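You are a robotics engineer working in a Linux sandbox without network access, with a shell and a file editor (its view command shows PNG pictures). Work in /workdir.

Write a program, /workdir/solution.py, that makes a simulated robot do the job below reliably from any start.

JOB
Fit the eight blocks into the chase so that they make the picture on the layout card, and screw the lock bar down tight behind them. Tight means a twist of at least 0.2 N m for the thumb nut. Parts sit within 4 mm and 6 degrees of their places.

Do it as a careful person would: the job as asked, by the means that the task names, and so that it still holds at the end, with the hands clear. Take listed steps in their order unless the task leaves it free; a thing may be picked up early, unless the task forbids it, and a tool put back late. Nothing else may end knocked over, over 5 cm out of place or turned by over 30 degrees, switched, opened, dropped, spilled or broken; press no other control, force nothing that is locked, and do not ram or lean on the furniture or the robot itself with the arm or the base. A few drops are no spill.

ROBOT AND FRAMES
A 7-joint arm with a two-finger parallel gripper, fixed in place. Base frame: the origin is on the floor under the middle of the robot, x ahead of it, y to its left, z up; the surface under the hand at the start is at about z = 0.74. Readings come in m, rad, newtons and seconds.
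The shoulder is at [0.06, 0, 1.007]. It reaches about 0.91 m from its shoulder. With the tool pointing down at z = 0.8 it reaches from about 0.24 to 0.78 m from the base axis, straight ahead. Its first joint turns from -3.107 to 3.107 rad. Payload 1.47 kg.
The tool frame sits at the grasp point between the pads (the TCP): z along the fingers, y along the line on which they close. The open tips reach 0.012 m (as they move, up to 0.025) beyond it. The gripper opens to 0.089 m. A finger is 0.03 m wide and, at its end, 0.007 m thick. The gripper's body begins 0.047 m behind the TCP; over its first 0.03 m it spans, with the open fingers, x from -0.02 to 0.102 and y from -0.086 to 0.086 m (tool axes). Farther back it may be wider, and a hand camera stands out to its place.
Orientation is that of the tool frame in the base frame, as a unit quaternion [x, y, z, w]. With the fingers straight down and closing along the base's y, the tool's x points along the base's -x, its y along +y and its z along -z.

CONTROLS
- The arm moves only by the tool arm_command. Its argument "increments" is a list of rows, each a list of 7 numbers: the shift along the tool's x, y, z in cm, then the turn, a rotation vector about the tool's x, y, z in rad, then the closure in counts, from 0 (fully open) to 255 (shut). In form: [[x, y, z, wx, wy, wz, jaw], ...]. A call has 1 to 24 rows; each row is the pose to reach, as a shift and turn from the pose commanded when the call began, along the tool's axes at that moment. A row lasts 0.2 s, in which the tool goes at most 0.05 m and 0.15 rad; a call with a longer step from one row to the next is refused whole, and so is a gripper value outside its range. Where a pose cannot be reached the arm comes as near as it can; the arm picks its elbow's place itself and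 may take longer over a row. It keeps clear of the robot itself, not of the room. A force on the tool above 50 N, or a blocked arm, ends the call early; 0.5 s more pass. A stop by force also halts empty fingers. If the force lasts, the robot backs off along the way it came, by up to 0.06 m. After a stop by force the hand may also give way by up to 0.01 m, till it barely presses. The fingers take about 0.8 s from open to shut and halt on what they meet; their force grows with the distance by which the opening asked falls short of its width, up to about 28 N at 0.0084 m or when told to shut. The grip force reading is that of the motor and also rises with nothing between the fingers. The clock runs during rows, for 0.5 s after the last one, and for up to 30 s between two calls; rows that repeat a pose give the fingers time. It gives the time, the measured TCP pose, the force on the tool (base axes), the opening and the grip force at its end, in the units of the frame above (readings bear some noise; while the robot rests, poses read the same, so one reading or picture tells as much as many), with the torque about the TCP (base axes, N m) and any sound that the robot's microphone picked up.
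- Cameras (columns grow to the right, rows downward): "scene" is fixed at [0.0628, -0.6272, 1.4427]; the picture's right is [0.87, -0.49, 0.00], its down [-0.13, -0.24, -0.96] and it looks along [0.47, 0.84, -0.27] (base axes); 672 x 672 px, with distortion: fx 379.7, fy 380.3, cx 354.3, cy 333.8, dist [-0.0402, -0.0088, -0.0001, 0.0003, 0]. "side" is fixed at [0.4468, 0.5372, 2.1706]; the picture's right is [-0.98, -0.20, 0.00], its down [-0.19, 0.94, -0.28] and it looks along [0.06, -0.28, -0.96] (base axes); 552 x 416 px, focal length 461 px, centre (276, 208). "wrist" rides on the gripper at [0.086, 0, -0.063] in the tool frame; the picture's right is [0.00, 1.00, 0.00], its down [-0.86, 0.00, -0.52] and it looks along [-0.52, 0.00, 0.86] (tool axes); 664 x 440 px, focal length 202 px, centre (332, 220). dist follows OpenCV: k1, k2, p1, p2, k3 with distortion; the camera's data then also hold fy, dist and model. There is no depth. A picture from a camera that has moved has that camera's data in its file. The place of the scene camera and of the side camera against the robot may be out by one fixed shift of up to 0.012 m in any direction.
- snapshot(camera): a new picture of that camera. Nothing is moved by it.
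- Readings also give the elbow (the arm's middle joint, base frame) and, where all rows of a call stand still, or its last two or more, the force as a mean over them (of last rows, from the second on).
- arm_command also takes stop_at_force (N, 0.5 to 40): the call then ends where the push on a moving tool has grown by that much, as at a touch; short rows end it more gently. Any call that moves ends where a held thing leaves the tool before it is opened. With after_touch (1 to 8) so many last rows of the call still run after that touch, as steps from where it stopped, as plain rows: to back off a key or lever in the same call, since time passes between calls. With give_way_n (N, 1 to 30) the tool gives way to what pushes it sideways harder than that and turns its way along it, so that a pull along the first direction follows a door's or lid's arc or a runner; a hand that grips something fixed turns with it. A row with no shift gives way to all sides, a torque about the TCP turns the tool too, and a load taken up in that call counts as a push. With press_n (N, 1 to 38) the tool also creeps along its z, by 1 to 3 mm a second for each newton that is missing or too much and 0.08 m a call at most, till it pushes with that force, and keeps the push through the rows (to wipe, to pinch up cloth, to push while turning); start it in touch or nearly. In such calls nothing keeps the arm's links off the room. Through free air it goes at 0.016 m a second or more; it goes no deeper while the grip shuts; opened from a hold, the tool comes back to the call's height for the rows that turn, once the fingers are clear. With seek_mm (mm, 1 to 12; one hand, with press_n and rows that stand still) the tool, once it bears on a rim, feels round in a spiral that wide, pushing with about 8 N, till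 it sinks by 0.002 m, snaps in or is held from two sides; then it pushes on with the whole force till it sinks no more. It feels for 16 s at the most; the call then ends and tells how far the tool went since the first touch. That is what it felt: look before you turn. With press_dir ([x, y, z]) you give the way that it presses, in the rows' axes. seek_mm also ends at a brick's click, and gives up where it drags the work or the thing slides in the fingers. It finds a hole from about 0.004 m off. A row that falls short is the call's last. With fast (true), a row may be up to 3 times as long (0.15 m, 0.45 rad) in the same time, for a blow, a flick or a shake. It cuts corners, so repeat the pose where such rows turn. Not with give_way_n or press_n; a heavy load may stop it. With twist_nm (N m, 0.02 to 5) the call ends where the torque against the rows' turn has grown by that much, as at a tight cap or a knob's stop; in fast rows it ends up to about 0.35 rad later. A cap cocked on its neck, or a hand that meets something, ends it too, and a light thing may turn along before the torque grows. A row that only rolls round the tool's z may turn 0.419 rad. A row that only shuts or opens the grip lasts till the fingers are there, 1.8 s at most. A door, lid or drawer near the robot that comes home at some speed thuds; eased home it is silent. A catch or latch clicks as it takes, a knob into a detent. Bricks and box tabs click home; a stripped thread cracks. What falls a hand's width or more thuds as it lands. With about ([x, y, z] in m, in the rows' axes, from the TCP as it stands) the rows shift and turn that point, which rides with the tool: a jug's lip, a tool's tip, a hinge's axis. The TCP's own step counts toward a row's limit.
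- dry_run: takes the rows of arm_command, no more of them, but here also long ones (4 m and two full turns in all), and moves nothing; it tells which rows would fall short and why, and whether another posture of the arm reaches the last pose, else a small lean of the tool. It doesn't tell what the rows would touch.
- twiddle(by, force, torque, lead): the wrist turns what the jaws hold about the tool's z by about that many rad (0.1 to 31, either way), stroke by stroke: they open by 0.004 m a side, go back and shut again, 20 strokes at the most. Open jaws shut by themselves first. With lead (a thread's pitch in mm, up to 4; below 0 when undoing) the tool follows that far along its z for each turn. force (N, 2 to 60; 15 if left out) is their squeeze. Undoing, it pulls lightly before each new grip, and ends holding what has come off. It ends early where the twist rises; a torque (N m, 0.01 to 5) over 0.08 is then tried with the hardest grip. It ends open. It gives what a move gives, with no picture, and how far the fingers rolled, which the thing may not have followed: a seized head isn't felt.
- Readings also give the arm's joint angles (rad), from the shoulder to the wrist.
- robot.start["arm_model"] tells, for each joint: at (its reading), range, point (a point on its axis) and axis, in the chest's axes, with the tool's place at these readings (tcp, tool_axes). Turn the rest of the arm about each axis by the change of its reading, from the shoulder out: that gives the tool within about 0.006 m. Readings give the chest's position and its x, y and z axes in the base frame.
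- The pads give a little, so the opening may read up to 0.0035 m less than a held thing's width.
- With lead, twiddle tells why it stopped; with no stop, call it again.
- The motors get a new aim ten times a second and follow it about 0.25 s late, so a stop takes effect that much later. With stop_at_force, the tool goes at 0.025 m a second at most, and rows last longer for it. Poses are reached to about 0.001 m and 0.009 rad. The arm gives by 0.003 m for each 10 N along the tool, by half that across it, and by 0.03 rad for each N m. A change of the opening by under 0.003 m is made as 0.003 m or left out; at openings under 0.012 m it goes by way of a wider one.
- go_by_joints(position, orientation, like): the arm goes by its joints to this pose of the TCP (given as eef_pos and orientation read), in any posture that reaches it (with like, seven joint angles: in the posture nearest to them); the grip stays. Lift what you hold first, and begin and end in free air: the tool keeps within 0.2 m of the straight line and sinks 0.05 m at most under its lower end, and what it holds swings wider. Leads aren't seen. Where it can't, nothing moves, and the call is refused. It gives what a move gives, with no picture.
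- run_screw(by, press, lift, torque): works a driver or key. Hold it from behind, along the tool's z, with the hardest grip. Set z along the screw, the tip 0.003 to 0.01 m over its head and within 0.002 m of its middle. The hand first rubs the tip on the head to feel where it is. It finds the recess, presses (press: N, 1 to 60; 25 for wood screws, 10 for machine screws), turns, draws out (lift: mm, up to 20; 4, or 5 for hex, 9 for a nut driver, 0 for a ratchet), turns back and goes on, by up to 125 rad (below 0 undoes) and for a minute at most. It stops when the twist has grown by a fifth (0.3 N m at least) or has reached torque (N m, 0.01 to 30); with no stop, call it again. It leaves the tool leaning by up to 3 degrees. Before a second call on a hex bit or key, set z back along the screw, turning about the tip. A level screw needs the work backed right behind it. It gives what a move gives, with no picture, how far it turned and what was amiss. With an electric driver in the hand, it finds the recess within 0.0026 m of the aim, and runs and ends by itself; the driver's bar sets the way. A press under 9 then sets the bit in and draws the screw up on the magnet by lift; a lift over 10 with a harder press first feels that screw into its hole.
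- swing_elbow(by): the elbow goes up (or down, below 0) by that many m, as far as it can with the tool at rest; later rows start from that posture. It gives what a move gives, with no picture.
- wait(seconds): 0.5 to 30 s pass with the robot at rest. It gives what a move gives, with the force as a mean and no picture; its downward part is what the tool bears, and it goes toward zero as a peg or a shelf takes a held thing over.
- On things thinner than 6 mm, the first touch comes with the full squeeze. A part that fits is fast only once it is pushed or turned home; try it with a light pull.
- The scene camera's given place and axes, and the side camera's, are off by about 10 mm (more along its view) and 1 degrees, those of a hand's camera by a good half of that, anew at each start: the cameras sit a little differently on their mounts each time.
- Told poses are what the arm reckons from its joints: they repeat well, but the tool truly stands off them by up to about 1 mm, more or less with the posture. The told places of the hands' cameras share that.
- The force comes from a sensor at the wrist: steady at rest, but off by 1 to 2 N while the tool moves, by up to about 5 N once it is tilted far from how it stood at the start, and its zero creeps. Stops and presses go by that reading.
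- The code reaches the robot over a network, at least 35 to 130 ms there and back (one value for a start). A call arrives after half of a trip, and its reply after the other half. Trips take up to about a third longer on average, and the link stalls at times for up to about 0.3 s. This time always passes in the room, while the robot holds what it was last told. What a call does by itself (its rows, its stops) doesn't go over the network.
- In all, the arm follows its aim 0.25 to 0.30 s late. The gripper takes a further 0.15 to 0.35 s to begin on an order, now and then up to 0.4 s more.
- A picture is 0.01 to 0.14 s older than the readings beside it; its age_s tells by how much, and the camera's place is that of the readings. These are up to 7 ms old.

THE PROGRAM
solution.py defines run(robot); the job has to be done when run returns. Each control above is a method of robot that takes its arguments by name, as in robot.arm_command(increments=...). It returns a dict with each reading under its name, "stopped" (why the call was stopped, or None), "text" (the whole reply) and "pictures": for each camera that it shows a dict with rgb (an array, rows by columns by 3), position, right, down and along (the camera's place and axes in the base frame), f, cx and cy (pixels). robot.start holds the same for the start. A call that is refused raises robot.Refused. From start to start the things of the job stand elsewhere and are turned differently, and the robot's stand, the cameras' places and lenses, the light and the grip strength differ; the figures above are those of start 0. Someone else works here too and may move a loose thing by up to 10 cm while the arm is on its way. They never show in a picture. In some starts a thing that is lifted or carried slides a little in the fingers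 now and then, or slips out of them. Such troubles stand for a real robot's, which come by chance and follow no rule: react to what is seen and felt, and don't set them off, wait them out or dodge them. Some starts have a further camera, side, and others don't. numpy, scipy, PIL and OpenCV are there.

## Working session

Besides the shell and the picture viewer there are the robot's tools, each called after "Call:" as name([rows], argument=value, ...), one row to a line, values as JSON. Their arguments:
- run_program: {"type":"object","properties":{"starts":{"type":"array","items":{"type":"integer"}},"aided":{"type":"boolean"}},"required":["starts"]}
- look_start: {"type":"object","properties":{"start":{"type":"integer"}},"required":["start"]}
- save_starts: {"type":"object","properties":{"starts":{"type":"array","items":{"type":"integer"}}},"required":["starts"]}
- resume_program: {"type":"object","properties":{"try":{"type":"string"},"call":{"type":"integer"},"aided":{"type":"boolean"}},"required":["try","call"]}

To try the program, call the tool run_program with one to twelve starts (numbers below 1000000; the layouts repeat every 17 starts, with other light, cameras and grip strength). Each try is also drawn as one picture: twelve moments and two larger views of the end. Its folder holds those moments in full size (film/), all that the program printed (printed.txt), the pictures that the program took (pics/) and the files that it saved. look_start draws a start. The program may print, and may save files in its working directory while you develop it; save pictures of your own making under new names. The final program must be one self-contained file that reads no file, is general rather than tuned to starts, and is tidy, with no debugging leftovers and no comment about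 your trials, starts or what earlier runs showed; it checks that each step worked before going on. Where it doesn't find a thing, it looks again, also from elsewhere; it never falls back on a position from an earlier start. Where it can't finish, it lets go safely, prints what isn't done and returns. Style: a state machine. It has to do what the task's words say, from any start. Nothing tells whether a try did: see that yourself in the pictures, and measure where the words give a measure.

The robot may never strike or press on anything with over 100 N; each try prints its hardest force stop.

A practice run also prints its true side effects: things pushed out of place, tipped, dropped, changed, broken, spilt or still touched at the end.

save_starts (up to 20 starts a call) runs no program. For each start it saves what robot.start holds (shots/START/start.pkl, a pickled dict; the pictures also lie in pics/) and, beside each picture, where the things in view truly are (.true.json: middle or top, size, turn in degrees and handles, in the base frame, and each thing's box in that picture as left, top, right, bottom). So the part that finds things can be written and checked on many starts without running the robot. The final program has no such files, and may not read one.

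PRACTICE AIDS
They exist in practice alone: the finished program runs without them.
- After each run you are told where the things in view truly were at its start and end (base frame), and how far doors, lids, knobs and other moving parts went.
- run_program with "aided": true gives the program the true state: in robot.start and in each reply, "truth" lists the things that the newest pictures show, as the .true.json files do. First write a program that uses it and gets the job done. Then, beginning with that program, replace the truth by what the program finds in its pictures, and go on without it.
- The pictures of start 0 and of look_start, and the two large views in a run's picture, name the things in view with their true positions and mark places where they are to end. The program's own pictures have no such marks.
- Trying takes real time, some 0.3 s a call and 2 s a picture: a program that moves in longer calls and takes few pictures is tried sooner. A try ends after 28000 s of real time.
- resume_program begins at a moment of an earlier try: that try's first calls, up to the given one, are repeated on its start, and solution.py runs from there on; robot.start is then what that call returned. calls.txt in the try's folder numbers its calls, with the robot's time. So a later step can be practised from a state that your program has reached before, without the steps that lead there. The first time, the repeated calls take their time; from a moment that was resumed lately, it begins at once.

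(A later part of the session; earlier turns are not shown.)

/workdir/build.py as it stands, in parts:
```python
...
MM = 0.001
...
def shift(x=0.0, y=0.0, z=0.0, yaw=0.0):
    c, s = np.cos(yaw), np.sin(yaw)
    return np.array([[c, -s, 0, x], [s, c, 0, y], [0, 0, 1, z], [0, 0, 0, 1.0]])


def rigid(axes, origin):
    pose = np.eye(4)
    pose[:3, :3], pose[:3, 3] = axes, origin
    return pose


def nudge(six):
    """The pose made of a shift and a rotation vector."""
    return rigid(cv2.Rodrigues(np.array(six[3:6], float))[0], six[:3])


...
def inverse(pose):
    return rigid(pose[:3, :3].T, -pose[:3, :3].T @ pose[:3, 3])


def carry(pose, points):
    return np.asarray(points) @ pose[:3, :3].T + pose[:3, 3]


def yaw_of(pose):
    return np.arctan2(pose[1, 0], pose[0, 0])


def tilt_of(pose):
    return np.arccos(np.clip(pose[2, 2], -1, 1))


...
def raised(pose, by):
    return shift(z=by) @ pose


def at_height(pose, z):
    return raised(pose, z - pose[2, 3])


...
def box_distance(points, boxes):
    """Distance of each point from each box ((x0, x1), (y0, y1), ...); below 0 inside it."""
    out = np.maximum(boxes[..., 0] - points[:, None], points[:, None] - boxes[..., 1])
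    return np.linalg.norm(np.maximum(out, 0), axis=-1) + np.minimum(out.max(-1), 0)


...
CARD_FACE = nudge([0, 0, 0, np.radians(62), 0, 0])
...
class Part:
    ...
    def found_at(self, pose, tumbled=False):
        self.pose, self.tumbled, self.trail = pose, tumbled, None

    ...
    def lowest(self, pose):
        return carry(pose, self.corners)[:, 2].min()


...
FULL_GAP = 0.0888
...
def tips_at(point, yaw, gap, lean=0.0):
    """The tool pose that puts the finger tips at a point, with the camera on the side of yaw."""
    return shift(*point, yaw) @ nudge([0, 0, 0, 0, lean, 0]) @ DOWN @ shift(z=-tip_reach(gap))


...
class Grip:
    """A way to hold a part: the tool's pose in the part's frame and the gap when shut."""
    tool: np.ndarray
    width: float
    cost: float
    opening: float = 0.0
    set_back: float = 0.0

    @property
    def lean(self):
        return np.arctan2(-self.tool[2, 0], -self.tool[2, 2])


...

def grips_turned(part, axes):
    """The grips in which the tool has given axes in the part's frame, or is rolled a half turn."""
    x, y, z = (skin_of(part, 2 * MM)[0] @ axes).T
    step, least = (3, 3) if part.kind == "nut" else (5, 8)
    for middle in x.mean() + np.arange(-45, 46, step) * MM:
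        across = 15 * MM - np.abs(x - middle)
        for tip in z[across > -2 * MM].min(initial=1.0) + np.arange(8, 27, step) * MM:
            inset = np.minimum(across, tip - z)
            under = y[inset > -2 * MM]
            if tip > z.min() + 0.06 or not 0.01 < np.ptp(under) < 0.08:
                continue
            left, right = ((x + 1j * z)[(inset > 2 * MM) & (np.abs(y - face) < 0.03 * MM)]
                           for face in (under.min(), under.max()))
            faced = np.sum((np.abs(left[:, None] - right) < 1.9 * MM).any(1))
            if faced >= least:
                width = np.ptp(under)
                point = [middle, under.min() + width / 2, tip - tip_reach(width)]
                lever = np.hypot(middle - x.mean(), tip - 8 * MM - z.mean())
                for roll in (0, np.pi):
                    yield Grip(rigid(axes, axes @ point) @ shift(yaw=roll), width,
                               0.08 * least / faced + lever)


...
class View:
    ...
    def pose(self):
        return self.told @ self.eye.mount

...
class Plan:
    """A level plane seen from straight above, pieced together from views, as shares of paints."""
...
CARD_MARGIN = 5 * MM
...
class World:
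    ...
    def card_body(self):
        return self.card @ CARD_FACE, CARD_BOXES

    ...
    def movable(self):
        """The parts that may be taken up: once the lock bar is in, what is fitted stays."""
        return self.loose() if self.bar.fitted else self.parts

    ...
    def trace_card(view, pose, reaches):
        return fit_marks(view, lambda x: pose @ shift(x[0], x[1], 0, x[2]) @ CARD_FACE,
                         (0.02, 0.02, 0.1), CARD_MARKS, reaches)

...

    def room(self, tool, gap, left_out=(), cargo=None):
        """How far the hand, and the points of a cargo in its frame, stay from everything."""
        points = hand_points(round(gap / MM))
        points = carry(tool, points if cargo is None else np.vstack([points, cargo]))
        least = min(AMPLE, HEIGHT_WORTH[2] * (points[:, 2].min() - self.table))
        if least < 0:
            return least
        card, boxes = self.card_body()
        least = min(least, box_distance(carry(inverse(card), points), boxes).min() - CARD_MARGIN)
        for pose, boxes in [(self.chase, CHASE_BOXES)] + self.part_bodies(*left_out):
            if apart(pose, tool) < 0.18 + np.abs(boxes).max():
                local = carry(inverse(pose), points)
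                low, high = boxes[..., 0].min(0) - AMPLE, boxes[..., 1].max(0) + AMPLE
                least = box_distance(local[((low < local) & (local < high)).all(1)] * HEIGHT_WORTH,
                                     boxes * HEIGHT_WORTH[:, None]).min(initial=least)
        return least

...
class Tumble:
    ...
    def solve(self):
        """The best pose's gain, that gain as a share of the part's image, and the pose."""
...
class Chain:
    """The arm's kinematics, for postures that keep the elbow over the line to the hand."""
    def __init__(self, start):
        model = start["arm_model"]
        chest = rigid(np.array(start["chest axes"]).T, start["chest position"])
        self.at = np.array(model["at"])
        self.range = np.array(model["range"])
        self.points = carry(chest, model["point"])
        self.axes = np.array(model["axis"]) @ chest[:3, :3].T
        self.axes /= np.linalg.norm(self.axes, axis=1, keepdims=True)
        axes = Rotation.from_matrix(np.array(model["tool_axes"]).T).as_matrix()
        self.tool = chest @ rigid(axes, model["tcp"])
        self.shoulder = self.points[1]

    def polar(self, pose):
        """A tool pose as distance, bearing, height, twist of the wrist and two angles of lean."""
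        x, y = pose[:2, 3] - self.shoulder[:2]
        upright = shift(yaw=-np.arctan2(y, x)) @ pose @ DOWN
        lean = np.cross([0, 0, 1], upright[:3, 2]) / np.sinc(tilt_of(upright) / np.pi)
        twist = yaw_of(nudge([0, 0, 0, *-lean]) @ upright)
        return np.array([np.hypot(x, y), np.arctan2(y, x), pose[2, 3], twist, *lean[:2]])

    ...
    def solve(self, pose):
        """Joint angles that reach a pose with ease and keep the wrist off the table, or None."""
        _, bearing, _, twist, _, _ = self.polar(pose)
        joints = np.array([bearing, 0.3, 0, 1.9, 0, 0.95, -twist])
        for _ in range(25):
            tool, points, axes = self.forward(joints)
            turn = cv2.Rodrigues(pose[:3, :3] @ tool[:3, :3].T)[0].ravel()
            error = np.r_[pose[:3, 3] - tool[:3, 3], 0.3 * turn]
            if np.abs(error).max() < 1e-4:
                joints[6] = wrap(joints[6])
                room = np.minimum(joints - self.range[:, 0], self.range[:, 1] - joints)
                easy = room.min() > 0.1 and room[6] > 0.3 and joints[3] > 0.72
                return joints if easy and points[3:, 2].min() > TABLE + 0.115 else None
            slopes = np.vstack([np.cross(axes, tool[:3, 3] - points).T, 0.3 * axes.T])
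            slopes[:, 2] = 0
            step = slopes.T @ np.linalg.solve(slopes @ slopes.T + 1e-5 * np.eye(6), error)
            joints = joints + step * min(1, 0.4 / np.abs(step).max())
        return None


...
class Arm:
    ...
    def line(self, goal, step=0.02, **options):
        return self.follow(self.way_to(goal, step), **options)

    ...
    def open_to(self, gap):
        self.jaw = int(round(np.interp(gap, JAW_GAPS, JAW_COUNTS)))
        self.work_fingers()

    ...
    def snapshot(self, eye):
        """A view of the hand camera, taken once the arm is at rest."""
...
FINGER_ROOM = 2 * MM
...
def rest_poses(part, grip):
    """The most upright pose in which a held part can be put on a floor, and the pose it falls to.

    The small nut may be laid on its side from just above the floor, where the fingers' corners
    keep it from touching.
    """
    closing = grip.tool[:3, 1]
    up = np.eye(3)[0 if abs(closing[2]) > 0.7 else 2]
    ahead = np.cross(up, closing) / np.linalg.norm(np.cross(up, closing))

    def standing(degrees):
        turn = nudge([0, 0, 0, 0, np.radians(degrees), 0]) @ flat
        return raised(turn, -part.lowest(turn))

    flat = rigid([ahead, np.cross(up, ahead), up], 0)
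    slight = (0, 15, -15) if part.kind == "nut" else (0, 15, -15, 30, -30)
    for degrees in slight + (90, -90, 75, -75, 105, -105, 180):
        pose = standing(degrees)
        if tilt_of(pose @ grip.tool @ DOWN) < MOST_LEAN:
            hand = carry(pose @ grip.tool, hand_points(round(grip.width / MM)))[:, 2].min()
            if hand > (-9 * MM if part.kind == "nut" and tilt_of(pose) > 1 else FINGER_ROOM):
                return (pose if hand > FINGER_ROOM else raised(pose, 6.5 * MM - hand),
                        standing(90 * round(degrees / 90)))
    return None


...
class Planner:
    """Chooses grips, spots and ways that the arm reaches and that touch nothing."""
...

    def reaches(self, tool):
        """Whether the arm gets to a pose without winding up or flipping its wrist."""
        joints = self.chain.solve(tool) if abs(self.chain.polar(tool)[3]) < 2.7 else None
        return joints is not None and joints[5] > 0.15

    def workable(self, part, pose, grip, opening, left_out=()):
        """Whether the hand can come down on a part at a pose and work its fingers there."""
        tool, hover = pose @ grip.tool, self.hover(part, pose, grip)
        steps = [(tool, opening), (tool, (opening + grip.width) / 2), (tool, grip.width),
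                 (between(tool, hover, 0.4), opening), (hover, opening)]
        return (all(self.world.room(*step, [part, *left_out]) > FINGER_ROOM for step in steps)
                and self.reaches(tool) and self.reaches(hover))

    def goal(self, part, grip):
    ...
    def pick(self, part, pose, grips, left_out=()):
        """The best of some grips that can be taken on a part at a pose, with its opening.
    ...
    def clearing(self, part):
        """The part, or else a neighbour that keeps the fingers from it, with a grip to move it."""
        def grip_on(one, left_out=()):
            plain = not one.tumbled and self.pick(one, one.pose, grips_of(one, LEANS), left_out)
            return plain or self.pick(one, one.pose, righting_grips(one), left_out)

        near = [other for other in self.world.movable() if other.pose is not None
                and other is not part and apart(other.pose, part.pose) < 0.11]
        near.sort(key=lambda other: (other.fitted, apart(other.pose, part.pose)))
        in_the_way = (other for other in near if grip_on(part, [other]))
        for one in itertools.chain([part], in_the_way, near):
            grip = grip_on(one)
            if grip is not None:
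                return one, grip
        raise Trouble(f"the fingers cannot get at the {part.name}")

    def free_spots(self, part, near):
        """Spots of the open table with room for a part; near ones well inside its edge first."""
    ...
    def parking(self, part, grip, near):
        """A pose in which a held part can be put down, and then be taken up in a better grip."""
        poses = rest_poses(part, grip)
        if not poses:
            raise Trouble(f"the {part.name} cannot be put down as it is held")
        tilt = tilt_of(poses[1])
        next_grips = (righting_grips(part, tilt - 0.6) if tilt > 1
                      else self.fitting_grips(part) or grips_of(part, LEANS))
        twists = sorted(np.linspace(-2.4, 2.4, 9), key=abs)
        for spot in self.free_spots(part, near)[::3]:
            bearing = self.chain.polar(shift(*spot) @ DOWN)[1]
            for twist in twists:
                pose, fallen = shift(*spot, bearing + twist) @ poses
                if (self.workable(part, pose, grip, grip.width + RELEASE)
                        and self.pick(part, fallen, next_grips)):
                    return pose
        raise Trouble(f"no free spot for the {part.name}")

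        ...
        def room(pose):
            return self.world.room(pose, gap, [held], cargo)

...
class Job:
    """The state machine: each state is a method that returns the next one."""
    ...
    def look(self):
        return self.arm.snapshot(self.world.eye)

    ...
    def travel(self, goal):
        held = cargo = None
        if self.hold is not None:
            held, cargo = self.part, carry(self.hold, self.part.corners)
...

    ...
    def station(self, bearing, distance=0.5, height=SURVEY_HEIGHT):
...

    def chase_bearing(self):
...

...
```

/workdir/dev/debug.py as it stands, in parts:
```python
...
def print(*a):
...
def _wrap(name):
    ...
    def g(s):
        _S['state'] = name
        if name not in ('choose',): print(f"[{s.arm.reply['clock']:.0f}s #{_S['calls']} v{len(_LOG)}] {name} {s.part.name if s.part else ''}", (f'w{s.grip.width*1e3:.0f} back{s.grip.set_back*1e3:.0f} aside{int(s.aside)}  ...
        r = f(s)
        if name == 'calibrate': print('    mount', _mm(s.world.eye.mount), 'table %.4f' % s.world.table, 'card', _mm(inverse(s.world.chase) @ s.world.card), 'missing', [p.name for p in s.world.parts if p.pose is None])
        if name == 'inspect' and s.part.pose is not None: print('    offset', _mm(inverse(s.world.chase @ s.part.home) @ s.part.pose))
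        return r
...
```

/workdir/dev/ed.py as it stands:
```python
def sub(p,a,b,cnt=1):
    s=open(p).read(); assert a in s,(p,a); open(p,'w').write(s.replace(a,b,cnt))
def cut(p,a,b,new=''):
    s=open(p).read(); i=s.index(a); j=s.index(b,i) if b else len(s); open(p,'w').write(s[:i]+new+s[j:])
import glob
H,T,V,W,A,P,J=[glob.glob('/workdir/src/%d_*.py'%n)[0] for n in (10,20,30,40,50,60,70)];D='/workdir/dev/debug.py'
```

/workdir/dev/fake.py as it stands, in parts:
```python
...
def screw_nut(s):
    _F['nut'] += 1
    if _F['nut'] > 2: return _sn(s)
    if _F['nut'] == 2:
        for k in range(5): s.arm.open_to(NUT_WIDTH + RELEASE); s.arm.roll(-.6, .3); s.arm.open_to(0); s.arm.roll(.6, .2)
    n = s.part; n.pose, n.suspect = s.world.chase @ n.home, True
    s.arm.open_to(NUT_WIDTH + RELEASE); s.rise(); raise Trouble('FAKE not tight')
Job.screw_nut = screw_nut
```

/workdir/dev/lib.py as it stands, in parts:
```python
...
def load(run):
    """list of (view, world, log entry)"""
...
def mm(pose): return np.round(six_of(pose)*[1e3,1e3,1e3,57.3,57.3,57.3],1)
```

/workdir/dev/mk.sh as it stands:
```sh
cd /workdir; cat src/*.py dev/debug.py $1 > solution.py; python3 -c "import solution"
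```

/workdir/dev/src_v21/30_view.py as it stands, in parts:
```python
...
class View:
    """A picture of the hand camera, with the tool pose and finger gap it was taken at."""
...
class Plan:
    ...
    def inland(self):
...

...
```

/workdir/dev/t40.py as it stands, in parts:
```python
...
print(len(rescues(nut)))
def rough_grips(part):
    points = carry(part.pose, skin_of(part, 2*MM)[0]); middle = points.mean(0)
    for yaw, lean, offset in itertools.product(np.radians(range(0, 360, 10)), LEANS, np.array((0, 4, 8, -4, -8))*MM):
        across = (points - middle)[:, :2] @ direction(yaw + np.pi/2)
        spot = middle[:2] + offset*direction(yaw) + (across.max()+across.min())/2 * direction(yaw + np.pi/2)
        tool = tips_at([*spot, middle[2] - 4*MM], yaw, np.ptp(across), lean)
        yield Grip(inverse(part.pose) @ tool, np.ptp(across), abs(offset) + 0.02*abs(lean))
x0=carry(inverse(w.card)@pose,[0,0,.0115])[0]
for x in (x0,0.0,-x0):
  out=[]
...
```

```bash
cd /workdir/dev; cat fake.py | head -20; cat > e61.py <<'EOF'
from ed import *
sub(T,'''    """A way to hold a part: the tool's pose in the part's frame and the gap when shut."""
''','''    """A way to hold a part: the tool's pose in the part's frame and the gap when shut.

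    A rough grip serves only to fetch a part out of a tight spot; the part may turn in it.
    """
''')
sub(T,'''    set_back: float = 0.0

''','''    set_back: float = 0.0
    rough: bool = False

''')
sub(T,'def grips_turned(part, axes):','def grips_turned(part, axes, rough=False):')
sub(T,'''            if faced >= least:
''','''            if rough or faced >= least:
''')
sub(T,'''                               0.08 * least / faced + lever)
''','''                               lever + (0 if rough else 0.08 * least / faced), rough=rough)
''')
open(T,'a').write('''

def rough_grips(part):
    """Grips from above, near the middle of a part as it lies, whatever faces they meet."""
    tools = [inverse(part.pose) @ tips_at([0, 0, 0], yaw, 0.0, lean)
             for yaw in np.radians(range(0, 180, 6)) for lean in (0, 0.3, -0.3, 0.6, -0.6)]
    return [grip for tool in tools for grip in grips_turned(part, tool[:3, :3], rough=True)
            if grip.cost < 0.9 * np.abs(part.boxes[:, :2]).max()]
''')
sub(P,'''    flat = rigid([ahead, np.cross(up, ahead), up], 0)
''','''    flat = rigid(part.pose[:3, :3] if grip.rough else [ahead, np.cross(up, ahead), up], 0)
    if grip.rough:
        return standing(0), standing(0)
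''')
sub(P,'''        return (all(self.world.room(*step, [part, *left_out]) > FINGER_ROOM for step in steps)
                and self.reaches(tool) and self.reaches(hover))
''','''        rooms = (self.world.room(*step, [part, *left_out], wary=not grip.rough) for step in steps)
        return (all(room > FINGER_ROOM for room in rooms)
                and self.reaches(tool) and self.reaches(hover))
''')
sub(P,'''        near = [other for other in self.world.movable()''','''        def rough_grip_on(one):
            return self.pick(one, one.pose, rough_grips(one))

        near = [other for other in self.world.movable()''')
sub(P,'''        for one in itertools.chain([part], in_the_way, near):
            grip = grip_on(one)
            if grip is not None:
                return one, grip
''','''        for parts, plan in (([part], grip_on), (in_the_way, grip_on), ([part], rough_grip_on),
                            (near, grip_on)):
            for one in parts:
                grip = plan(one)
                if grip is not None:
                    return one, grip
''')
sub(P,'''                        and self.pick(part, fallen, next_grips)):''','''                        and (grip.rough or self.pick(part, fallen, next_grips))):''')
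sub(W,'''    def room(self, tool, gap, left_out=(), cargo=None):
        """How far the hand, and the points of a cargo in its frame, stay from everything."""
''','''    def room(self, tool, gap, left_out=(), cargo=None, wary=True):
        """How far the hand, and the points of a cargo in its frame, stay from everything.

        The card's place is less sure than the others; a wary answer allows for that.
        """
''')
sub(W,'''        least = min(least, box_distance(carry(inverse(card), points), boxes).min() - CARD_MARGIN)
''','''        to_card = box_distance(carry(inverse(card), points), boxes).min()
        least = min(least, to_card - wary * CARD_MARGIN)
''')
sub(J,'''        arm.open_to(0)
        if abs(arm.gap - grip.width) > 3.5 * MM:
''','''        arm.open_to(0)
        if grip.rough:
            grip.width = max(arm.gap, 0.014)
        if abs(arm.gap - grip.width) > 3.5 * MM:
''')
sub(D,"tumbled{int(s.part.tumbled)}","tumbled{int(s.part.tumbled)} rough{int(s.grip.rough)}")
EOF
python3 e61.py; cat > t42.py <<'EOF'
from lib import *
start=pickle.load(open(glob.glob('/workdir/shots/*/start.pkl')[0],'rb'));chain=Chain(start)
V=load(sys.argv[1]);v=V[-1];w=v.w
nut=w.parts[-1];pl=Planner(w,chain);nut.fitted=False
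for x in (-.17,-.08,0.0,.17):
  out=[]
  for tilt,yaw in [(70,y) for y in range(0,360,30)]+[(0,0),(180,0)]:
    p=shift(yaw=np.radians(yaw))@nudge([0,0,0,0,np.radians(tilt),0]);p=raised(p,-nut.lowest(p))
    c=carry(p,nut.corners);p=w.card@shift(x,-(c[:,1]-c[:,2]/np.tan(np.radians(62))).max())@p
    nut.found_at(p,tilt>0);t=time.time()
    g=rough_grips(nut);b=pl.pick(nut,p,g)
    out.append('%d:%s'%(yaw,'%.0f'%(b.cost*1e3) if b else '-'))
  print(carry(inverse(w.chase),p[:3,3])*1e3,len(g),'%.1fs'%(time.time()-t),' '.join(out))
EOF
(python3 t42.py 052_start304 > o1.txt &  python3 t42.py 052_start306 > o2.txt; wait); cat o1.txt o2.txt
```

```text
# ---- practice: faked troubles
_F = dict(catch=0, hook=False, nut=0)
_lb = Job.lower_block
def lower_block(s):
    if s.part is s.world.parts[3 + int(s.world.chase[1, 3] * 1e3) % 4] and _F['catch'] < 2:
        _F['catch'] += 1; return False
    return _lb(s)
Job.lower_block = lower_block
_choose = Job.choose
def choose(s):
    w = s.world; h = w.parts[7]
    if w.loose() and w.loose()[0] is h and not _F['hook']:
        _F['hook'] = True; h.pose = w.chase @ h.home; h.fitted = True; s.doubt = False; print('    FAKE hook')
    return _choose(s)
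Job.choose = choose
_sn = Job.screw_nut
def screw_nut(s):
    _F['nut'] += 1
    if _F['nut'] > 2: return _sn(s)
[-134.622  192.878   13.   ] 10080 5.9s 0:- 30:11 60:9 90:9 120:9 150:10 180:- 210:- 240:9 270:9 300:9 330:9 0:10 0:9
[-46.935 213.15   13.   ] 10080 5.6s 0:9 30:10 60:9 90:9 120:6 150:9 180:10 210:9 240:11 270:11 300:11 330:11 0:9 0:11
[ 31.01  231.169  13.   ] 10080 3.2s 0:11 30:8 60:8 90:9 120:9 150:11 180:8 210:11 240:9 270:11 300:8 330:9 0:9 0:9
[196.641 269.46   13.   ] 10080 2.4s 0:8 30:6 60:6 90:6 120:6 150:6 180:8 210:6 240:6 270:6 300:6 330:6 0:7 0:6
[-117.151  209.662   13.   ] 10080 5.5s 0:11 30:9 60:11 90:6 120:6 150:7 180:9 210:9 240:11 270:11 300:11 330:9 0:8 0:11
[-27.477 201.999  13.   ] 10080 13.5s 0:- 30:- 60:- 90:- 120:- 150:- 180:- 210:- 240:- 270:- 300:- 330:- 0:- 0:-
[ 52.232 195.188  13.   ] 10080 12.6s 0:- 30:11 60:- 90:- 120:- 150:11 180:- 210:- 240:- 270:- 300:10 330:9 0:- 0:-
[221.615 180.714  13.   ] 10080 2.5s 0:8 30:9 60:6 90:6 120:6 150:8 180:9 210:8 240:6 270:6 300:6 330:9 0:9 0:6
```

```bash
cd /workdir/dev; python3 - <<'EOF'
from ed import *
import pickle,glob
print(pickle.load(open(glob.glob('/workdir/shots/*/start.pkl')[0],'rb'))['arm_model']['range'])
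sub(A,"easy = room.min() > 0.1 and room[6] > 0.3 and joints[3] > 0.72","easy = room.min() > 0.1 and joints[3] > 0.72")
sub(P,'''    def reaches(self, tool):
        """Whether the arm gets to a pose without winding up or flipping its wrist."""
        joints = self.chain.solve(tool) if abs(self.chain.polar(tool)[3]) < 2.7 else None
        return joints is not None and joints[5] > 0.15
''','''    def reaches(self, tool, wary=True):
        """Whether the arm gets to a pose without winding up or flipping its wrist."""
        most = 2.7 if wary else 3.05
        joints = self.chain.solve(tool) if abs(self.chain.polar(tool)[3]) < most else None
        return joints is not None and joints[5] > 0.15 and abs(joints[6]) < most + 0.1
''')
sub(P,'''        rooms = (self.world.room(*step, [part, *left_out], wary=not grip.rough) for step in steps)
        return (all(room > FINGER_ROOM for room in rooms)
                and self.reaches(tool) and self.reaches(hover))
''','''        wary = not grip.rough
        rooms = (self.world.room(*step, [part, *left_out], wary=wary) for step in steps)
        return (all(room > FINGER_ROOM for room in rooms)
                and self.reaches(tool, wary) and self.reaches(hover, wary))
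''')
EOF
(python3 t42.py 052_start304 > o1.txt &  python3 t42.py 052_start306 > o2.txt; wait); cat o1.txt o2.txt
```

```text
[[-3.05433, 3.05433], [-2.02458, 2.05949], [-3.05433, 3.05433], [-0.05236, 3.15905], [-3.05433, 3.05433], [-1.65806, 3.10669], [-3.05433, 3.05433]]
[-134.622  192.878   13.   ] 10080 3.3s 0:10 30:11 60:11 90:10 120:9 150:11 180:10 210:8 240:9 270:11 300:9 330:8 0:9 0:10
[-46.935 213.15   13.   ] 10080 3.2s 0:8 30:6 60:6 90:6 120:6 150:6 180:8 210:6 240:6 270:6 300:6 330:6 0:7 0:6
[ 31.01  231.169  13.   ] 10080 3.1s 0:8 30:6 60:6 90:6 120:6 150:6 180:8 210:6 240:6 270:6 300:6 330:6 0:7 0:6
[196.641 269.46   13.   ] 10080 2.5s 0:8 30:6 60:6 90:6 120:6 150:6 180:8 210:6 240:6 270:6 300:6 330:6 0:7 0:6
[-117.151  209.662   13.   ] 10080 3.1s 0:11 30:8 60:6 90:6 120:6 150:8 180:9 210:8 240:6 270:8 300:6 330:8 0:9 0:6
[-27.477 201.999  13.   ] 10080 3.7s 0:8 30:9 60:9 90:8 120:8 150:9 180:8 210:10 240:8 270:9 300:8 330:9 0:11 0:9
[ 52.232 195.188  13.   ] 10080 3.7s 0:10 30:6 60:9 90:6 120:6 150:8 180:9 210:8 240:6 270:6 300:6 330:8 0:9 0:8
[221.615 180.714  13.   ] 10080 2.5s 0:8 30:9 60:6 90:6 120:6 150:6 180:8 210:6 240:4 270:6 300:6 330:9 0:7 0:6
```

```bash
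cd /workdir/dev; python3 - <<'EOF'
from ed import *
import pickle
sub(P,"most = 2.7 if wary else 3.05","most = 2.7 if wary else 2.95")
sub(P,"abs(joints[6]) < most + 0.1","abs(joints[6]) < most + 0.05")
L=pickle.load(open('/workdir/runs/052_start304/log.pkl','rb'));l=L[68]
lit=lambda a:'None' if a is None else 'np.array(%r)'%(a.tolist(),)
open('r304.py','w').write('''
# ---- practice: go on from a known state
def _locate(s):
    w = s.world
    w.eye.mount, w.eye.gains, w.chase, w.card, w.table = %s, np.float32(%s), %s, %s, %r
    for p, (a, b) in zip(w.parts, [%s]): p.pose, p.fitted = a, b
    s.arm.line(at_height(s.arm.aim, 0.9)); views = []
    for turn in (-0.55, 0, 0.55):
        s.travel(s.station(s.chase_bearing() + turn, 0.46)); s.arm.open_to(FULL_GAP); views.append(s.look())
    w.table_plan = Plan(views, w.chase[:2, 3], 0.65, w.table)
    w.parts[-1].trail = np.array([0.35, 0.5])
    return s.choose
Job.locate = _locate
'''%(lit(l['mount']),lit(l['gains']),lit(l['chase']),lit(l['card']),float(l['table']),', '.join('(%s, %r)'%(lit(a),bool(b)) for a,b in l['poses'])))
print(l['tag'],[b for a,b in l['poses']])
EOF
cd ..; sh dev/mk.sh dev/r304.py
```

```text
hunt [True, True, True, True, True, True, True, True, True, True, False]
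```

Call:
resume_program(try="052_start304", call=557, aided=true)

```text
start 304: the program crashed; ended at 832 s after 0 calls; force stops 0; side effects: none; picture: runs/053_start304/film.png
truly, at the start (base frame, m): hook block middle [0.526, 0.085, 0.752], turned 110.0 degrees; large square block middle [0.068, 0.478, 0.752], turned 36.0 degrees; zigzag block middle [0.538, 0.307, 0.752], turned -142.0 degrees; branch block middle [0.147, 0.378, 0.752], turned -65.0 degrees; long block middle [0.222, 0.609, 0.752], turned -138.0 degrees; corner block middle [0.26, 0.5, 0.752], turned -81.0 degrees; short block middle [0.419, 0.193, 0.752], turned -120.0 degrees; small square block middle [0.542, 0.206, 0.752], turned 49.0 degrees; lock bar middle [0.733, 0.213, 0.757], turned 55.0 degrees; thumb nut middle [-0.027, 0.57, 0.751], turned 144.0 degrees; thumb nut middle [0.241, 0.302, 0.751], turned -46.0 degrees; layout card middle [0.542, 0.561, 0.873], turned -28.0 degrees
truly, at the end (base frame, m): hook block middle [0.368, 0.401, 0.762], turned -40.0 degrees; large square block middle [0.418, 0.361, 0.762], turned -40.0 degrees; zigzag block middle [0.351, 0.382, 0.762], turned -40.0 degrees; branch block middle [0.375, 0.329, 0.762], turned -40.0 degrees; long block middle [0.326, 0.353, 0.762], turned -40.0 degrees; corner block middle [0.369, 0.301, 0.762], turned -40.0 degrees; short block middle [0.3, 0.342, 0.762], turned -40.0 degrees; small square block middle [0.329, 0.317, 0.762], turned -40.0 degrees; lock bar middle [0.417, 0.421, 0.767], turned -40.0 degrees; thumb nut middle [0.343, 0.546, 0.751], turned -136.0 degrees; thumb nut middle [0.386, 0.453, 0.773], turned -156.0 degrees; layout card middle [0.542, 0.561, 0.873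], turned -28.0 degrees
Traceback (most recent call last):
  File "solution.py", line 2420, in run
    job = Job(_Spy(robot)); _S['job'] = job; t0 = _tm.process_time()
  File "solution.py", line 1784, in __init__
    self.arm = Arm(robot)
               ~~~^^^^^^^
  File "solution.py", line 1385, in __init__
    self.camera = carry(inverse(self.tool), robot.start["pictures"]["wrist"]["position"])
                                            ~~~~~~~~~~~~~~~~~~~~~~~^^^^^^^^^
KeyError: 'wrist'
```

```bash
cd /workdir; cat >> dev/r304.py <<'EOF'
_run = run
def run(robot):
    robot.start["pictures"] = robot.snapshot(camera="wrist")["pictures"]
    _run(robot)
EOF
sh dev/mk.sh dev/r304.py
```

```text
(no output)
```

Call:
resume_program(try="052_start304", call=557, aided=true)

```text
start 304: the program ran to its end; ended at 1102 s after 151 calls; force stops 0; side effects: none; picture: runs/054_start304/film.png
truly, at the start (base frame, m): hook block middle [0.526, 0.085, 0.752], turned 110.0 degrees; large square block middle [0.068, 0.478, 0.752], turned 36.0 degrees; zigzag block middle [0.538, 0.307, 0.752], turned -142.0 degrees; branch block middle [0.147, 0.378, 0.752], turned -65.0 degrees; long block middle [0.222, 0.609, 0.752], turned -138.0 degrees; corner block middle [0.26, 0.5, 0.752], turned -81.0 degrees; short block middle [0.419, 0.193, 0.752], turned -120.0 degrees; small square block middle [0.542, 0.206, 0.752], turned 49.0 degrees; lock bar middle [0.733, 0.213, 0.757], turned 55.0 degrees; thumb nut middle [-0.027, 0.57, 0.751], turned 144.0 degrees; thumb nut middle [0.241, 0.302, 0.751], turned -46.0 degrees; layout card middle [0.542, 0.561, 0.873], turned -28.0 degrees
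truly, at the end (base frame, m): hook block middle [0.368, 0.401, 0.762], turned -40.0 degrees; large square block middle [0.418, 0.361, 0.762], turned -40.0 degrees; zigzag block middle [0.351, 0.382, 0.762], turned -40.0 degrees; branch block middle [0.375, 0.329, 0.762], turned -40.0 degrees; long block middle [0.326, 0.353, 0.762], turned -40.0 degrees; corner block middle [0.369, 0.301, 0.762], turned -40.0 degrees; short block middle [0.3, 0.342, 0.762], turned -40.0 degrees; small square block middle [0.329, 0.317, 0.762], turned -40.0 degrees; lock bar middle [0.417, 0.421, 0.767], turned -40.0 degrees; thumb nut middle [0.338, 0.552, 0.751], turned -119.0 degrees; thumb nut middle [0.386, 0.453, 0.773], turned -156.0 degrees; layout card middle [0.544, 0.564, 0.873], turned -29.0 degrees
Not done: the right thumb nut is not tight
cpu 90 views 24
```

```bash
cd /workdir; head -50 runs/054_start304/dbg.txt | cut -c1-220
```

```text
[847s #10 v3] hunt right thumb nut  
    tumble right thumb nut share 0.46 tilt 75 [342.9 546.8 752.1] true [343. 546. 751.] 70 [386. 453. 773.] 0 chase [-148.2  196.4   -1.5]
Trouble: the fingers cannot get at the right thumb nut
[872s #27 v7] recover right thumb nut  
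[896s #29 v7] hunt right thumb nut  
    tumble right thumb nut share 0.38 tilt 67 [343.3 546.4 752. ] true [343. 546. 751.] 70 [386. 453. 773.] 0 chase [-147.1  196.2   -3. ]
Trouble: the fingers cannot get at the right thumb nut
[916s #47 v11] recover right thumb nut  
[935s #49 v11] hunt right thumb nut  
    tumble right thumb nut share 0.36 tilt 67 [343.7 545.8 752. ] true [343. 546. 751.] 70 [386. 453. 773.] 0 chase [-146.4  195.8   -3.1]
Trouble: the fingers cannot get at the right thumb nut
[954s #66 v15] recover right thumb nut  
[973s #68 v15] hunt right thumb nut  
    tumble right thumb nut share 0.39 tilt 67 [343.6 546.3 752. ] true [343. 546. 751.] 70 [386. 453. 773.] 0 chase [-146.8  196.5   -3.1]
Trouble: the fingers cannot get at the right thumb nut
[997s #91 v19] recover right thumb nut  
[1015s #93 v19] hunt right thumb nut  
    tumble right thumb nut share 0.36 tilt 64 [343.4 546.2 752.3] true [343. 546. 751.] 70 [386. 453. 773.] 0 chase [-146.7  196.3   -3.2]
[1043s #121 v23] approach right thumb nut  
[1063s #129 v24] grasp right thumb nut w27 back0 aside1 tumbled1 rough1 [-9.9 20.3 27.7] y[ 0.2 -0.5  0.8] lean 6 tilt 34 q [ 0.3  0.5  0.7  2.3  0.4 -0.  -0.9]
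    #131 arm_ [-168.2   28.3    8.7   36.9  -19.5  119.2] F[-0.6  0.1  0.7] gap 41.3 
[1073s #134 v24] set_aside right thumb nut  
Trouble: no free spot for the right thumb nut
[1073s #134 v24] recover right thumb nut  
[1074s #135 v24] set_aside right thumb nut  
Trouble: no free spot for the right thumb nut
[1074s #135 v24] recover right thumb nut  
[1076s #136 v24] set_aside right thumb nut  
Trouble: no free spot for the right thumb nut
[1076s #136 v24] recover right thumb nut  
[1077s #137 v24] set_aside right thumb nut  
Trouble: no free spot for the right thumb nut
[1077s #137 v24] recover right thumb nut  
[1078s #138 v24] set_aside right thumb nut  
Trouble: no free spot for the right thumb nut
[1078s #138 v24] recover right thumb nut  
[1080s #139 v24] set_aside right thumb nut  
Trouble: no free spot for the right thumb nut
[1080s #139 v24] recover right thumb nut  
[1081s #140 v24] set_aside right thumb nut  
Trouble: no free spot for the right thumb nut
[1081s #140 v24] recover right thumb nut  
[1083s #141 v24] set_aside right thumb nut  
Trouble: no free spot for the right thumb nut
[1083s #141 v24] recover right thumb nut  
[1084s #142 v24] set_aside right thumb nut  
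Trouble: no free spot for the right thumb nut
[1084s #142 v24] recover right thumb nut  
[1086s #143 v24] set_aside right thumb nut  
Trouble: no free spot for the right thumb nut
```

View /workdir/runs/054_start304/film.png

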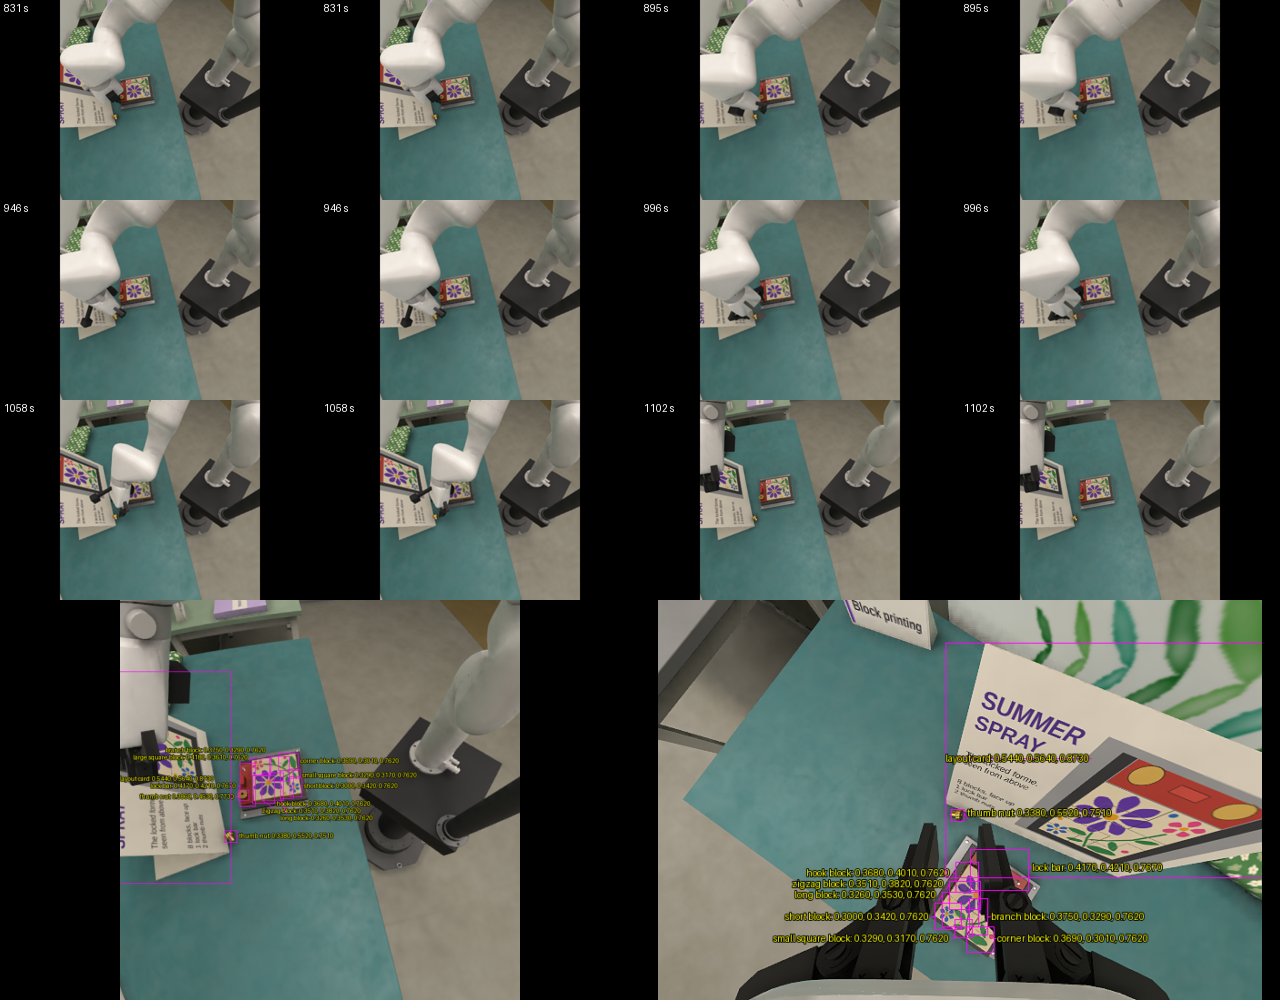

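```bash
cd /workdir/dev; grep -n "class Plan" -A75 ../src/30_view.py | grep -n -i -B1 -A14 "def inland\|def table"; cat > t43.py <<'EOF'
from lib import *
start=pickle.load(open(glob.glob('/workdir/shots/*/start.pkl')[0],'rb'));chain=Chain(start)
V=load('054_start304');v=V[22];w=v.w
w.table_plan=Plan(V[:3],w.chase[:2,3],.65,w.table)
finds=[f for x in V for f in x.l.get('finds',[])]
nut=w.parts[-1];pl=Planner(w,chain)
print('free',len(pl.free_spots(nut,v.tool)),w.table_plan.inland.max())
for x in V[3:7]:
    f=w.trace_card(x,w.card,(8,4,2));print(f.agreement,len(f.trace.points),mm(inverse(w.card)@f.pose@inverse(CARD_FACE)@shift(-.17)))
for f in finds:
    pose=f[1][2];nut.found_at(pose,True)
    g=pl.pick(nut,pose,rough_grips(nut))
    card,boxes=w.card_body()
    print('in card frame',carry(inverse(w.card)@pose,[0,0,.0115])*1e3,box_distance(carry(inverse(card)@pose,nut.corners),boxes).min()*1e3,g and (g.cost,chain.polar(pose@g.tool),chain.solve(pose@g.tool)))
EOF
python3 t43.py
```

```text
26-251-
27:252-    def table_top(self):
28-253-        """Mask of the table top, with the things that stand on it."""
29-254-        bare = cv2.erode(np.uint8(self.layer(["table"]) > 0.6), np.ones((5, 5), np.uint8))
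30-255-        mask = np.zeros_like(bare)
31-256-        if bare.any():
32-257-            cv2.fillConvexPoly(mask, cv2.convexHull(cv2.findNonZero(bare)), 1)
33-258-        return mask
34-259-
35-260-    @cached_property
36:261-    def inland(self):
37-262-        return cv2.distanceTransform(self.table, cv2.DIST_L2, 5) * self.STEP
38-263-
39-264-    def blank(self, pose, boxes):
40-265-        """Take a known thing out, so that no other is found in its place."""
41-266-        near = np.linalg.norm(self.points[..., :2] - pose[:2, 3], axis=-1) < 0.09
42-267-        near[near] = footprint_distance(carry(inverse(pose), self.points[near]), boxes) < MM
43-268-        self.shares[near] = 0
44-269-
45-270-    def scores(self, layers, pattern, cells, yaw):
46-271-        total, height = 0, self.seen.shape[1]
47-272-        for layer, (weight, points, _) in zip(layers, pattern):
48-273-            offsets = np.rint(points @ shift(yaw=yaw)[:2, :2].T / self.STEP).astype(int)
49-274-            index = (cells @ [height, 1])[:, None] + offsets @ [height, 1]
50-275-            total = total + weight * layer.take(index, mode="clip").mean(1)
free 339 0.3259597
0.9 59 [-172.     2.3    0.    -0.    -0.    -1.5]
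0.7142857142857143 26 [-171.3    2.2    0.    -0.     0.    -1.2]
0.45098039215686275 44 [-174.     5.5    0.    -0.     0.    -1.3]
0.9333333333333333 29 [-174.6    5.4    0.    -0.     0.    -1.2]
in card frame [-171.362   -6.648   11.551] -0.5179735074734675 None
in card frame [-170.825   -6.928   11.46 ] -0.23587370271750327 None
in card frame [-170.223   -7.242   11.44 ] 0.1500523319359695 None
in card frame [-170.568   -6.823   11.441] -0.08460997834464079 None
in card frame [-170.685   -7.035   11.805] 0.24954663060502286 (np.float64(0.010716018439960775), array([ 0.597,  1.079,  0.771,  0.387,  0.227, -0.556]), array([ 1.125,  0.558,  0.   ,  2.   ,  1.515,  0.19 , -1.798]))
```

```bash
cd /workdir/dev; cat > t44.py <<'EOF'
from lib import *
for r in sorted(glob.glob('/workdir/runs/052_*')+glob.glob('/workdir/runs/030_*')):
    V=load(os.path.basename(r));w=[v for v in V if v.tag=='approach'][0].w
    t=[t for v in V for t in (v.truth or []) if 'card' in t['name']][0]
    def err(card): 
        c=carry(inverse(card),t['centre'])*1e3
        return '%.0f %.1f %.1f'%(c[0],c[1]-96,t['yaw']-np.degrees(yaw_of(card)))
    out=[err(w.card)]
    for tag in ('locate','calibrate'):
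        vs=[v for v in V if v.tag==tag]
        for v in vs: v.eye=w.eye
        vs=[View({**v.l['pic'],'rgb':cv2.imdecode(v.l['pic']['rgb'],1)},v.tool,v.l['gap'],w.eye) for v in vs]
        fits=sorted([w.trace_card(v,w.card,(8,4,2)) for v in vs],key=lambda f:-f.agreement*len(f.trace.points))[:2]
        out+=['%s %.2f/%d: '%(tag[:3],f.agreement,len(f.trace.points))+err(f.pose@inverse(CARD_FACE)) for f in fits]
    print(r[-3:],' | '.join(out))
EOF
python3 t44.py; sed -n '/^def fit_marks/,/^def fit_level/p' ../src/30_view.py
```

```text
107 2 0.2 -1.7 | loc 0.72/60: 2 0.1 -1.8 | loc 0.67/60: -1 -3.3 -0.4 | cal 0.92/26: 5 -7.3 -0.4 | cal 1.00/17: -3 -8.6 -0.5
111 0 -0.4 -0.5 | loc 0.77/60: -1 0.6 1.5 | loc 0.75/60: 0 -0.4 -0.5 | cal 0.89/28: 3 1.9 3.2 | cal 0.93/27: -1 -5.1 0.4
112 -0 1.2 -0.4 | loc 0.85/60: -0 1.2 -0.4 | loc 0.82/60: -1 0.8 1.2 | cal 1.00/25: -2 -5.3 0.0 | cal 0.46/13: 1 -6.0 -1.0
114 -1 1.2 1.5 | loc 0.77/60: -1 1.2 1.5 | loc 0.73/60: -1 1.2 1.5 | cal 0.85/20: -4 -1.1 -0.4 | cal 0.67/21: -4 -7.2 2.0
115 0 -1.0 -0.8 | loc 0.80/60: 0 -1.0 -0.8 | loc 0.73/60: -0 -0.3 1.1 | cal 1.00/26: 0 -6.0 0.1 | cal 1.00/16: 8 -9.3 0.1
118 -0 3.7 0.0 | loc 0.93/60: -0 3.7 0.0 | loc 0.85/60: -0 3.4 -0.5 | cal 0.62/49: 3 5.2 1.5 | cal 1.00/29: 2 -0.4 0.2
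119 2 -1.3 -1.3 | loc 0.67/60: 2 -1.3 -1.3 | loc 0.67/60: 2 -1.1 -0.1 | cal 1.00/32: -11 -6.4 -0.1 | cal 1.00/28: 3 -4.7 -0.1
200 1 -0.3 -1.1 | loc 0.73/60: 1 -0.3 -1.0 | loc 0.68/59: 1 -2.3 0.0 | cal 1.00/21: 1 -6.5 -0.1 | cal 0.85/20: 5 1.9 3.4
201 -2 -0.2 0.9 | loc 0.73/60: -2 -0.3 0.9 | loc 0.68/57: 2 -3.2 -0.4 | cal 1.00/15: 0 -7.3 -0.2 | cal 0.83/12: -6 -2.2 -0.6
204 -1 1.1 -1.0 | loc 0.77/60: -1 1.1 -1.0 | loc 0.70/60: -0 -0.5 -0.9 | cal 1.00/28: 0 -3.0 0.4 | cal 1.00/22: -12 -5.2 0.3
300 3 -0.5 -0.8 | loc 0.88/60: 3 -0.5 -0.8 | loc 0.80/60: -0 1.1 -1.1 | cal 1.00/29: -2 -2.9 -0.3 | cal 1.00/27: 0 -4.1 -0.4
301 -1 1.0 -0.9 | loc 0.77/60: -1 1.0 -0.9 | loc 0.77/60: -2 0.6 1.4 | cal 1.00/20: -2 -7.6 0.3 | cal 1.00/15: -10 -10.3 0.1
302 1 -1.0 -0.9 | loc 0.77/57: 1 -0.9 -0.9 | loc 0.49/57: 0 -1.6 0.4 | cal 1.00/21: 1 -6.9 -0.0 | cal 1.00/14: -0 -6.2 0.0
303 2 -0.7 -1.8 | loc 0.70/60: 2 -0.8 -1.8 | loc 0.70/56: 3 -2.4 -0.5 | cal 0.50/16: 1 -5.4 -1.6 | cal 0.00/0: 2 -0.7 -1.8
304 0 -0.8 -1.4 | loc 0.75/60: 0 2.2 1.1 | loc 0.73/60: 0 -0.8 -1.4 | cal 1.00/31: 1 -3.8 -0.1 | cal 1.00/27: 3 -3.8 -0.3
305 -0 1.3 -0.8 | loc 0.80/60: -0 1.3 -0.8 | loc 0.80/60: 0 1.1 -0.3 | cal 1.00/29: -2 -2.3 -0.2 | cal 1.00/29: 3 -2.7 -0.2
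306 0 -0.4 -1.0 | loc 0.75/60: 0 -0.4 -1.0 | loc 0.67/60: -2 0.1 0.8 | cal 0.78/36: -6 -1.7 -0.1 | cal 1.00/28: 0 -2.5 0.1
307 1 0.0 -0.6 | loc 0.98/48: 2 -0.6 -0.5 | loc 0.77/60: -1 2.2 -1.3 | cal 1.00/31: -0 -4.9 -0.3 | cal 0.80/10: 0 -8.0 0.1
def fit_marks(view, posed, spread, marks, reaches, **bodies):
    """Fit the pose posed(x) of a thing to a view."""
    x = np.zeros(len(spread))
    for reach in reaches:
        trace = trace_marks(view, posed(x), marks, reach, **bodies)
        if len(trace.points) < 10:
            return Fit(posed(x), 0.0, trace)
        x = robust_fit(lambda y: trace.misses(posed(y)), x, spread, 0.5 * reach)
    return Fit(posed(x), trace.agreement(posed(x)), trace)


def fit_level(view, pose, marks, reaches, spread=0.01, **bodies):
```

```bash
cd /workdir/dev; python3 - <<'EOF'
from ed import *
sub(W,"        least = min(least, to_card - wary * CARD_MARGIN)\n","        least = min(least, to_card - CARD_MARGIN * (1 if wary else -0.5))\n")
sub(W,"a wary answer allows for that.","a wary answer takes it to stand nearer.")
sub(P,'''    if grip.rough:
        return standing(0), standing(0)
''','')
sub(P,'''            if hand > (-9 * MM if part.kind == "nut" and tilt_of(pose) > 1 else FINGER_ROOM):
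''','''            may_fall = grip.rough or part.kind == "nut" and tilt_of(pose) > 1
            if hand > (-9 * MM if may_fall else FINGER_ROOM):
''')
sub(P,'''    The small nut may be laid on its side from just above the floor, where the fingers' corners
    keep it from touching.
''','''    A part in a rough grip is put down as it lay. Such a part, or the small nut on its side, may
    be let go just above the floor, where the fingers' corners keep it from touching.
''')
EOF
python3 t43.py | tail -5; cd ..; sh dev/mk.sh dev/r304.py; awk 'length>100' src/*.py
```

```text
in card frame [-171.362   -6.648   11.551] -0.5179735074734675 (np.float64(0.010360366627237563), array([ 0.607,  1.087,  0.775, -2.868, -0.   ,  0.   ]), array([ 1.087,  0.693,  0.   ,  1.63 , -0.   ,  0.818,  2.868]))
in card frame [-170.825   -6.928   11.46 ] -0.23587370271750327 (np.float64(0.010615438840183747), array([ 0.606,  1.086,  0.775, -2.867, -0.   ,  0.   ]), array([ 1.086,  0.691,  0.   ,  1.631, -0.   ,  0.819,  2.867]))
in card frame [-170.223   -7.242   11.44 ] 0.1500523319359695 (np.float64(0.010627266792568181), array([ 0.606,  1.085,  0.775, -2.866, -0.   ,  0.   ]), array([ 1.085,  0.69 ,  0.   ,  1.633, -0.   ,  0.819,  2.866]))
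in card frame [-170.568   -6.823   11.441] -0.08460997834464079 (np.float64(0.010613377748603487), array([ 0.606,  1.086,  0.775, -2.866, -0.   ,  0.   ]), array([ 1.086,  0.692,  0.   ,  1.631, -0.   ,  0.82 ,  2.866]))
in card frame [-170.685   -7.035   11.805] 0.24954663060502286 (np.float64(0.010681014923104706), array([ 0.606,  1.086,  0.776, -2.866,  0.   , -0.   ]), array([ 1.086,  0.69 ,  0.   ,  1.631, -0.   ,  0.82 ,  2.866]))
```

Call:
resume_program(try="052_start304", call=557, aided=true)

```text
start 304: the program ran to its end; ended at 1435 s after 395 calls; force stops 0; side effects: none; picture: runs/055_start304/film.png
truly, at the start (base frame, m): hook block middle [0.526, 0.085, 0.752], turned 110.0 degrees; large square block middle [0.068, 0.478, 0.752], turned 36.0 degrees; zigzag block middle [0.538, 0.307, 0.752], turned -142.0 degrees; branch block middle [0.147, 0.378, 0.752], turned -65.0 degrees; long block middle [0.222, 0.609, 0.752], turned -138.0 degrees; corner block middle [0.26, 0.5, 0.752], turned -81.0 degrees; short block middle [0.419, 0.193, 0.752], turned -120.0 degrees; small square block middle [0.542, 0.206, 0.752], turned 49.0 degrees; lock bar middle [0.733, 0.213, 0.757], turned 55.0 degrees; thumb nut middle [-0.027, 0.57, 0.751], turned 144.0 degrees; thumb nut middle [0.241, 0.302, 0.751], turned -46.0 degrees; layout card middle [0.542, 0.561, 0.873], turned -28.0 degrees
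truly, at the end (base frame, m): hook block middle [0.368, 0.401, 0.762], turned -40.0 degrees; large square block middle [0.418, 0.361, 0.762], turned -40.0 degrees; zigzag block middle [0.351, 0.382, 0.762], turned -40.0 degrees; branch block middle [0.375, 0.329, 0.762], turned -40.0 degrees; long block middle [0.326, 0.353, 0.762], turned -40.0 degrees; corner block middle [0.369, 0.301, 0.762], turned -40.0 degrees; short block middle [0.3, 0.342, 0.762], turned -40.0 degrees; small square block middle [0.329, 0.317, 0.762], turned -40.0 degrees; lock bar middle [0.417, 0.421, 0.767], turned -40.0 degrees; thumb nut middle [0.453, 0.396, 0.773], turned 127.0 degrees; thumb nut middle [0.386, 0.453, 0.773], turned -168.0 degrees; layout card middle [0.543, 0.562, 0.873], turned -28.0 degrees
Done: the forme is locked up.
cpu 27 views 32
```

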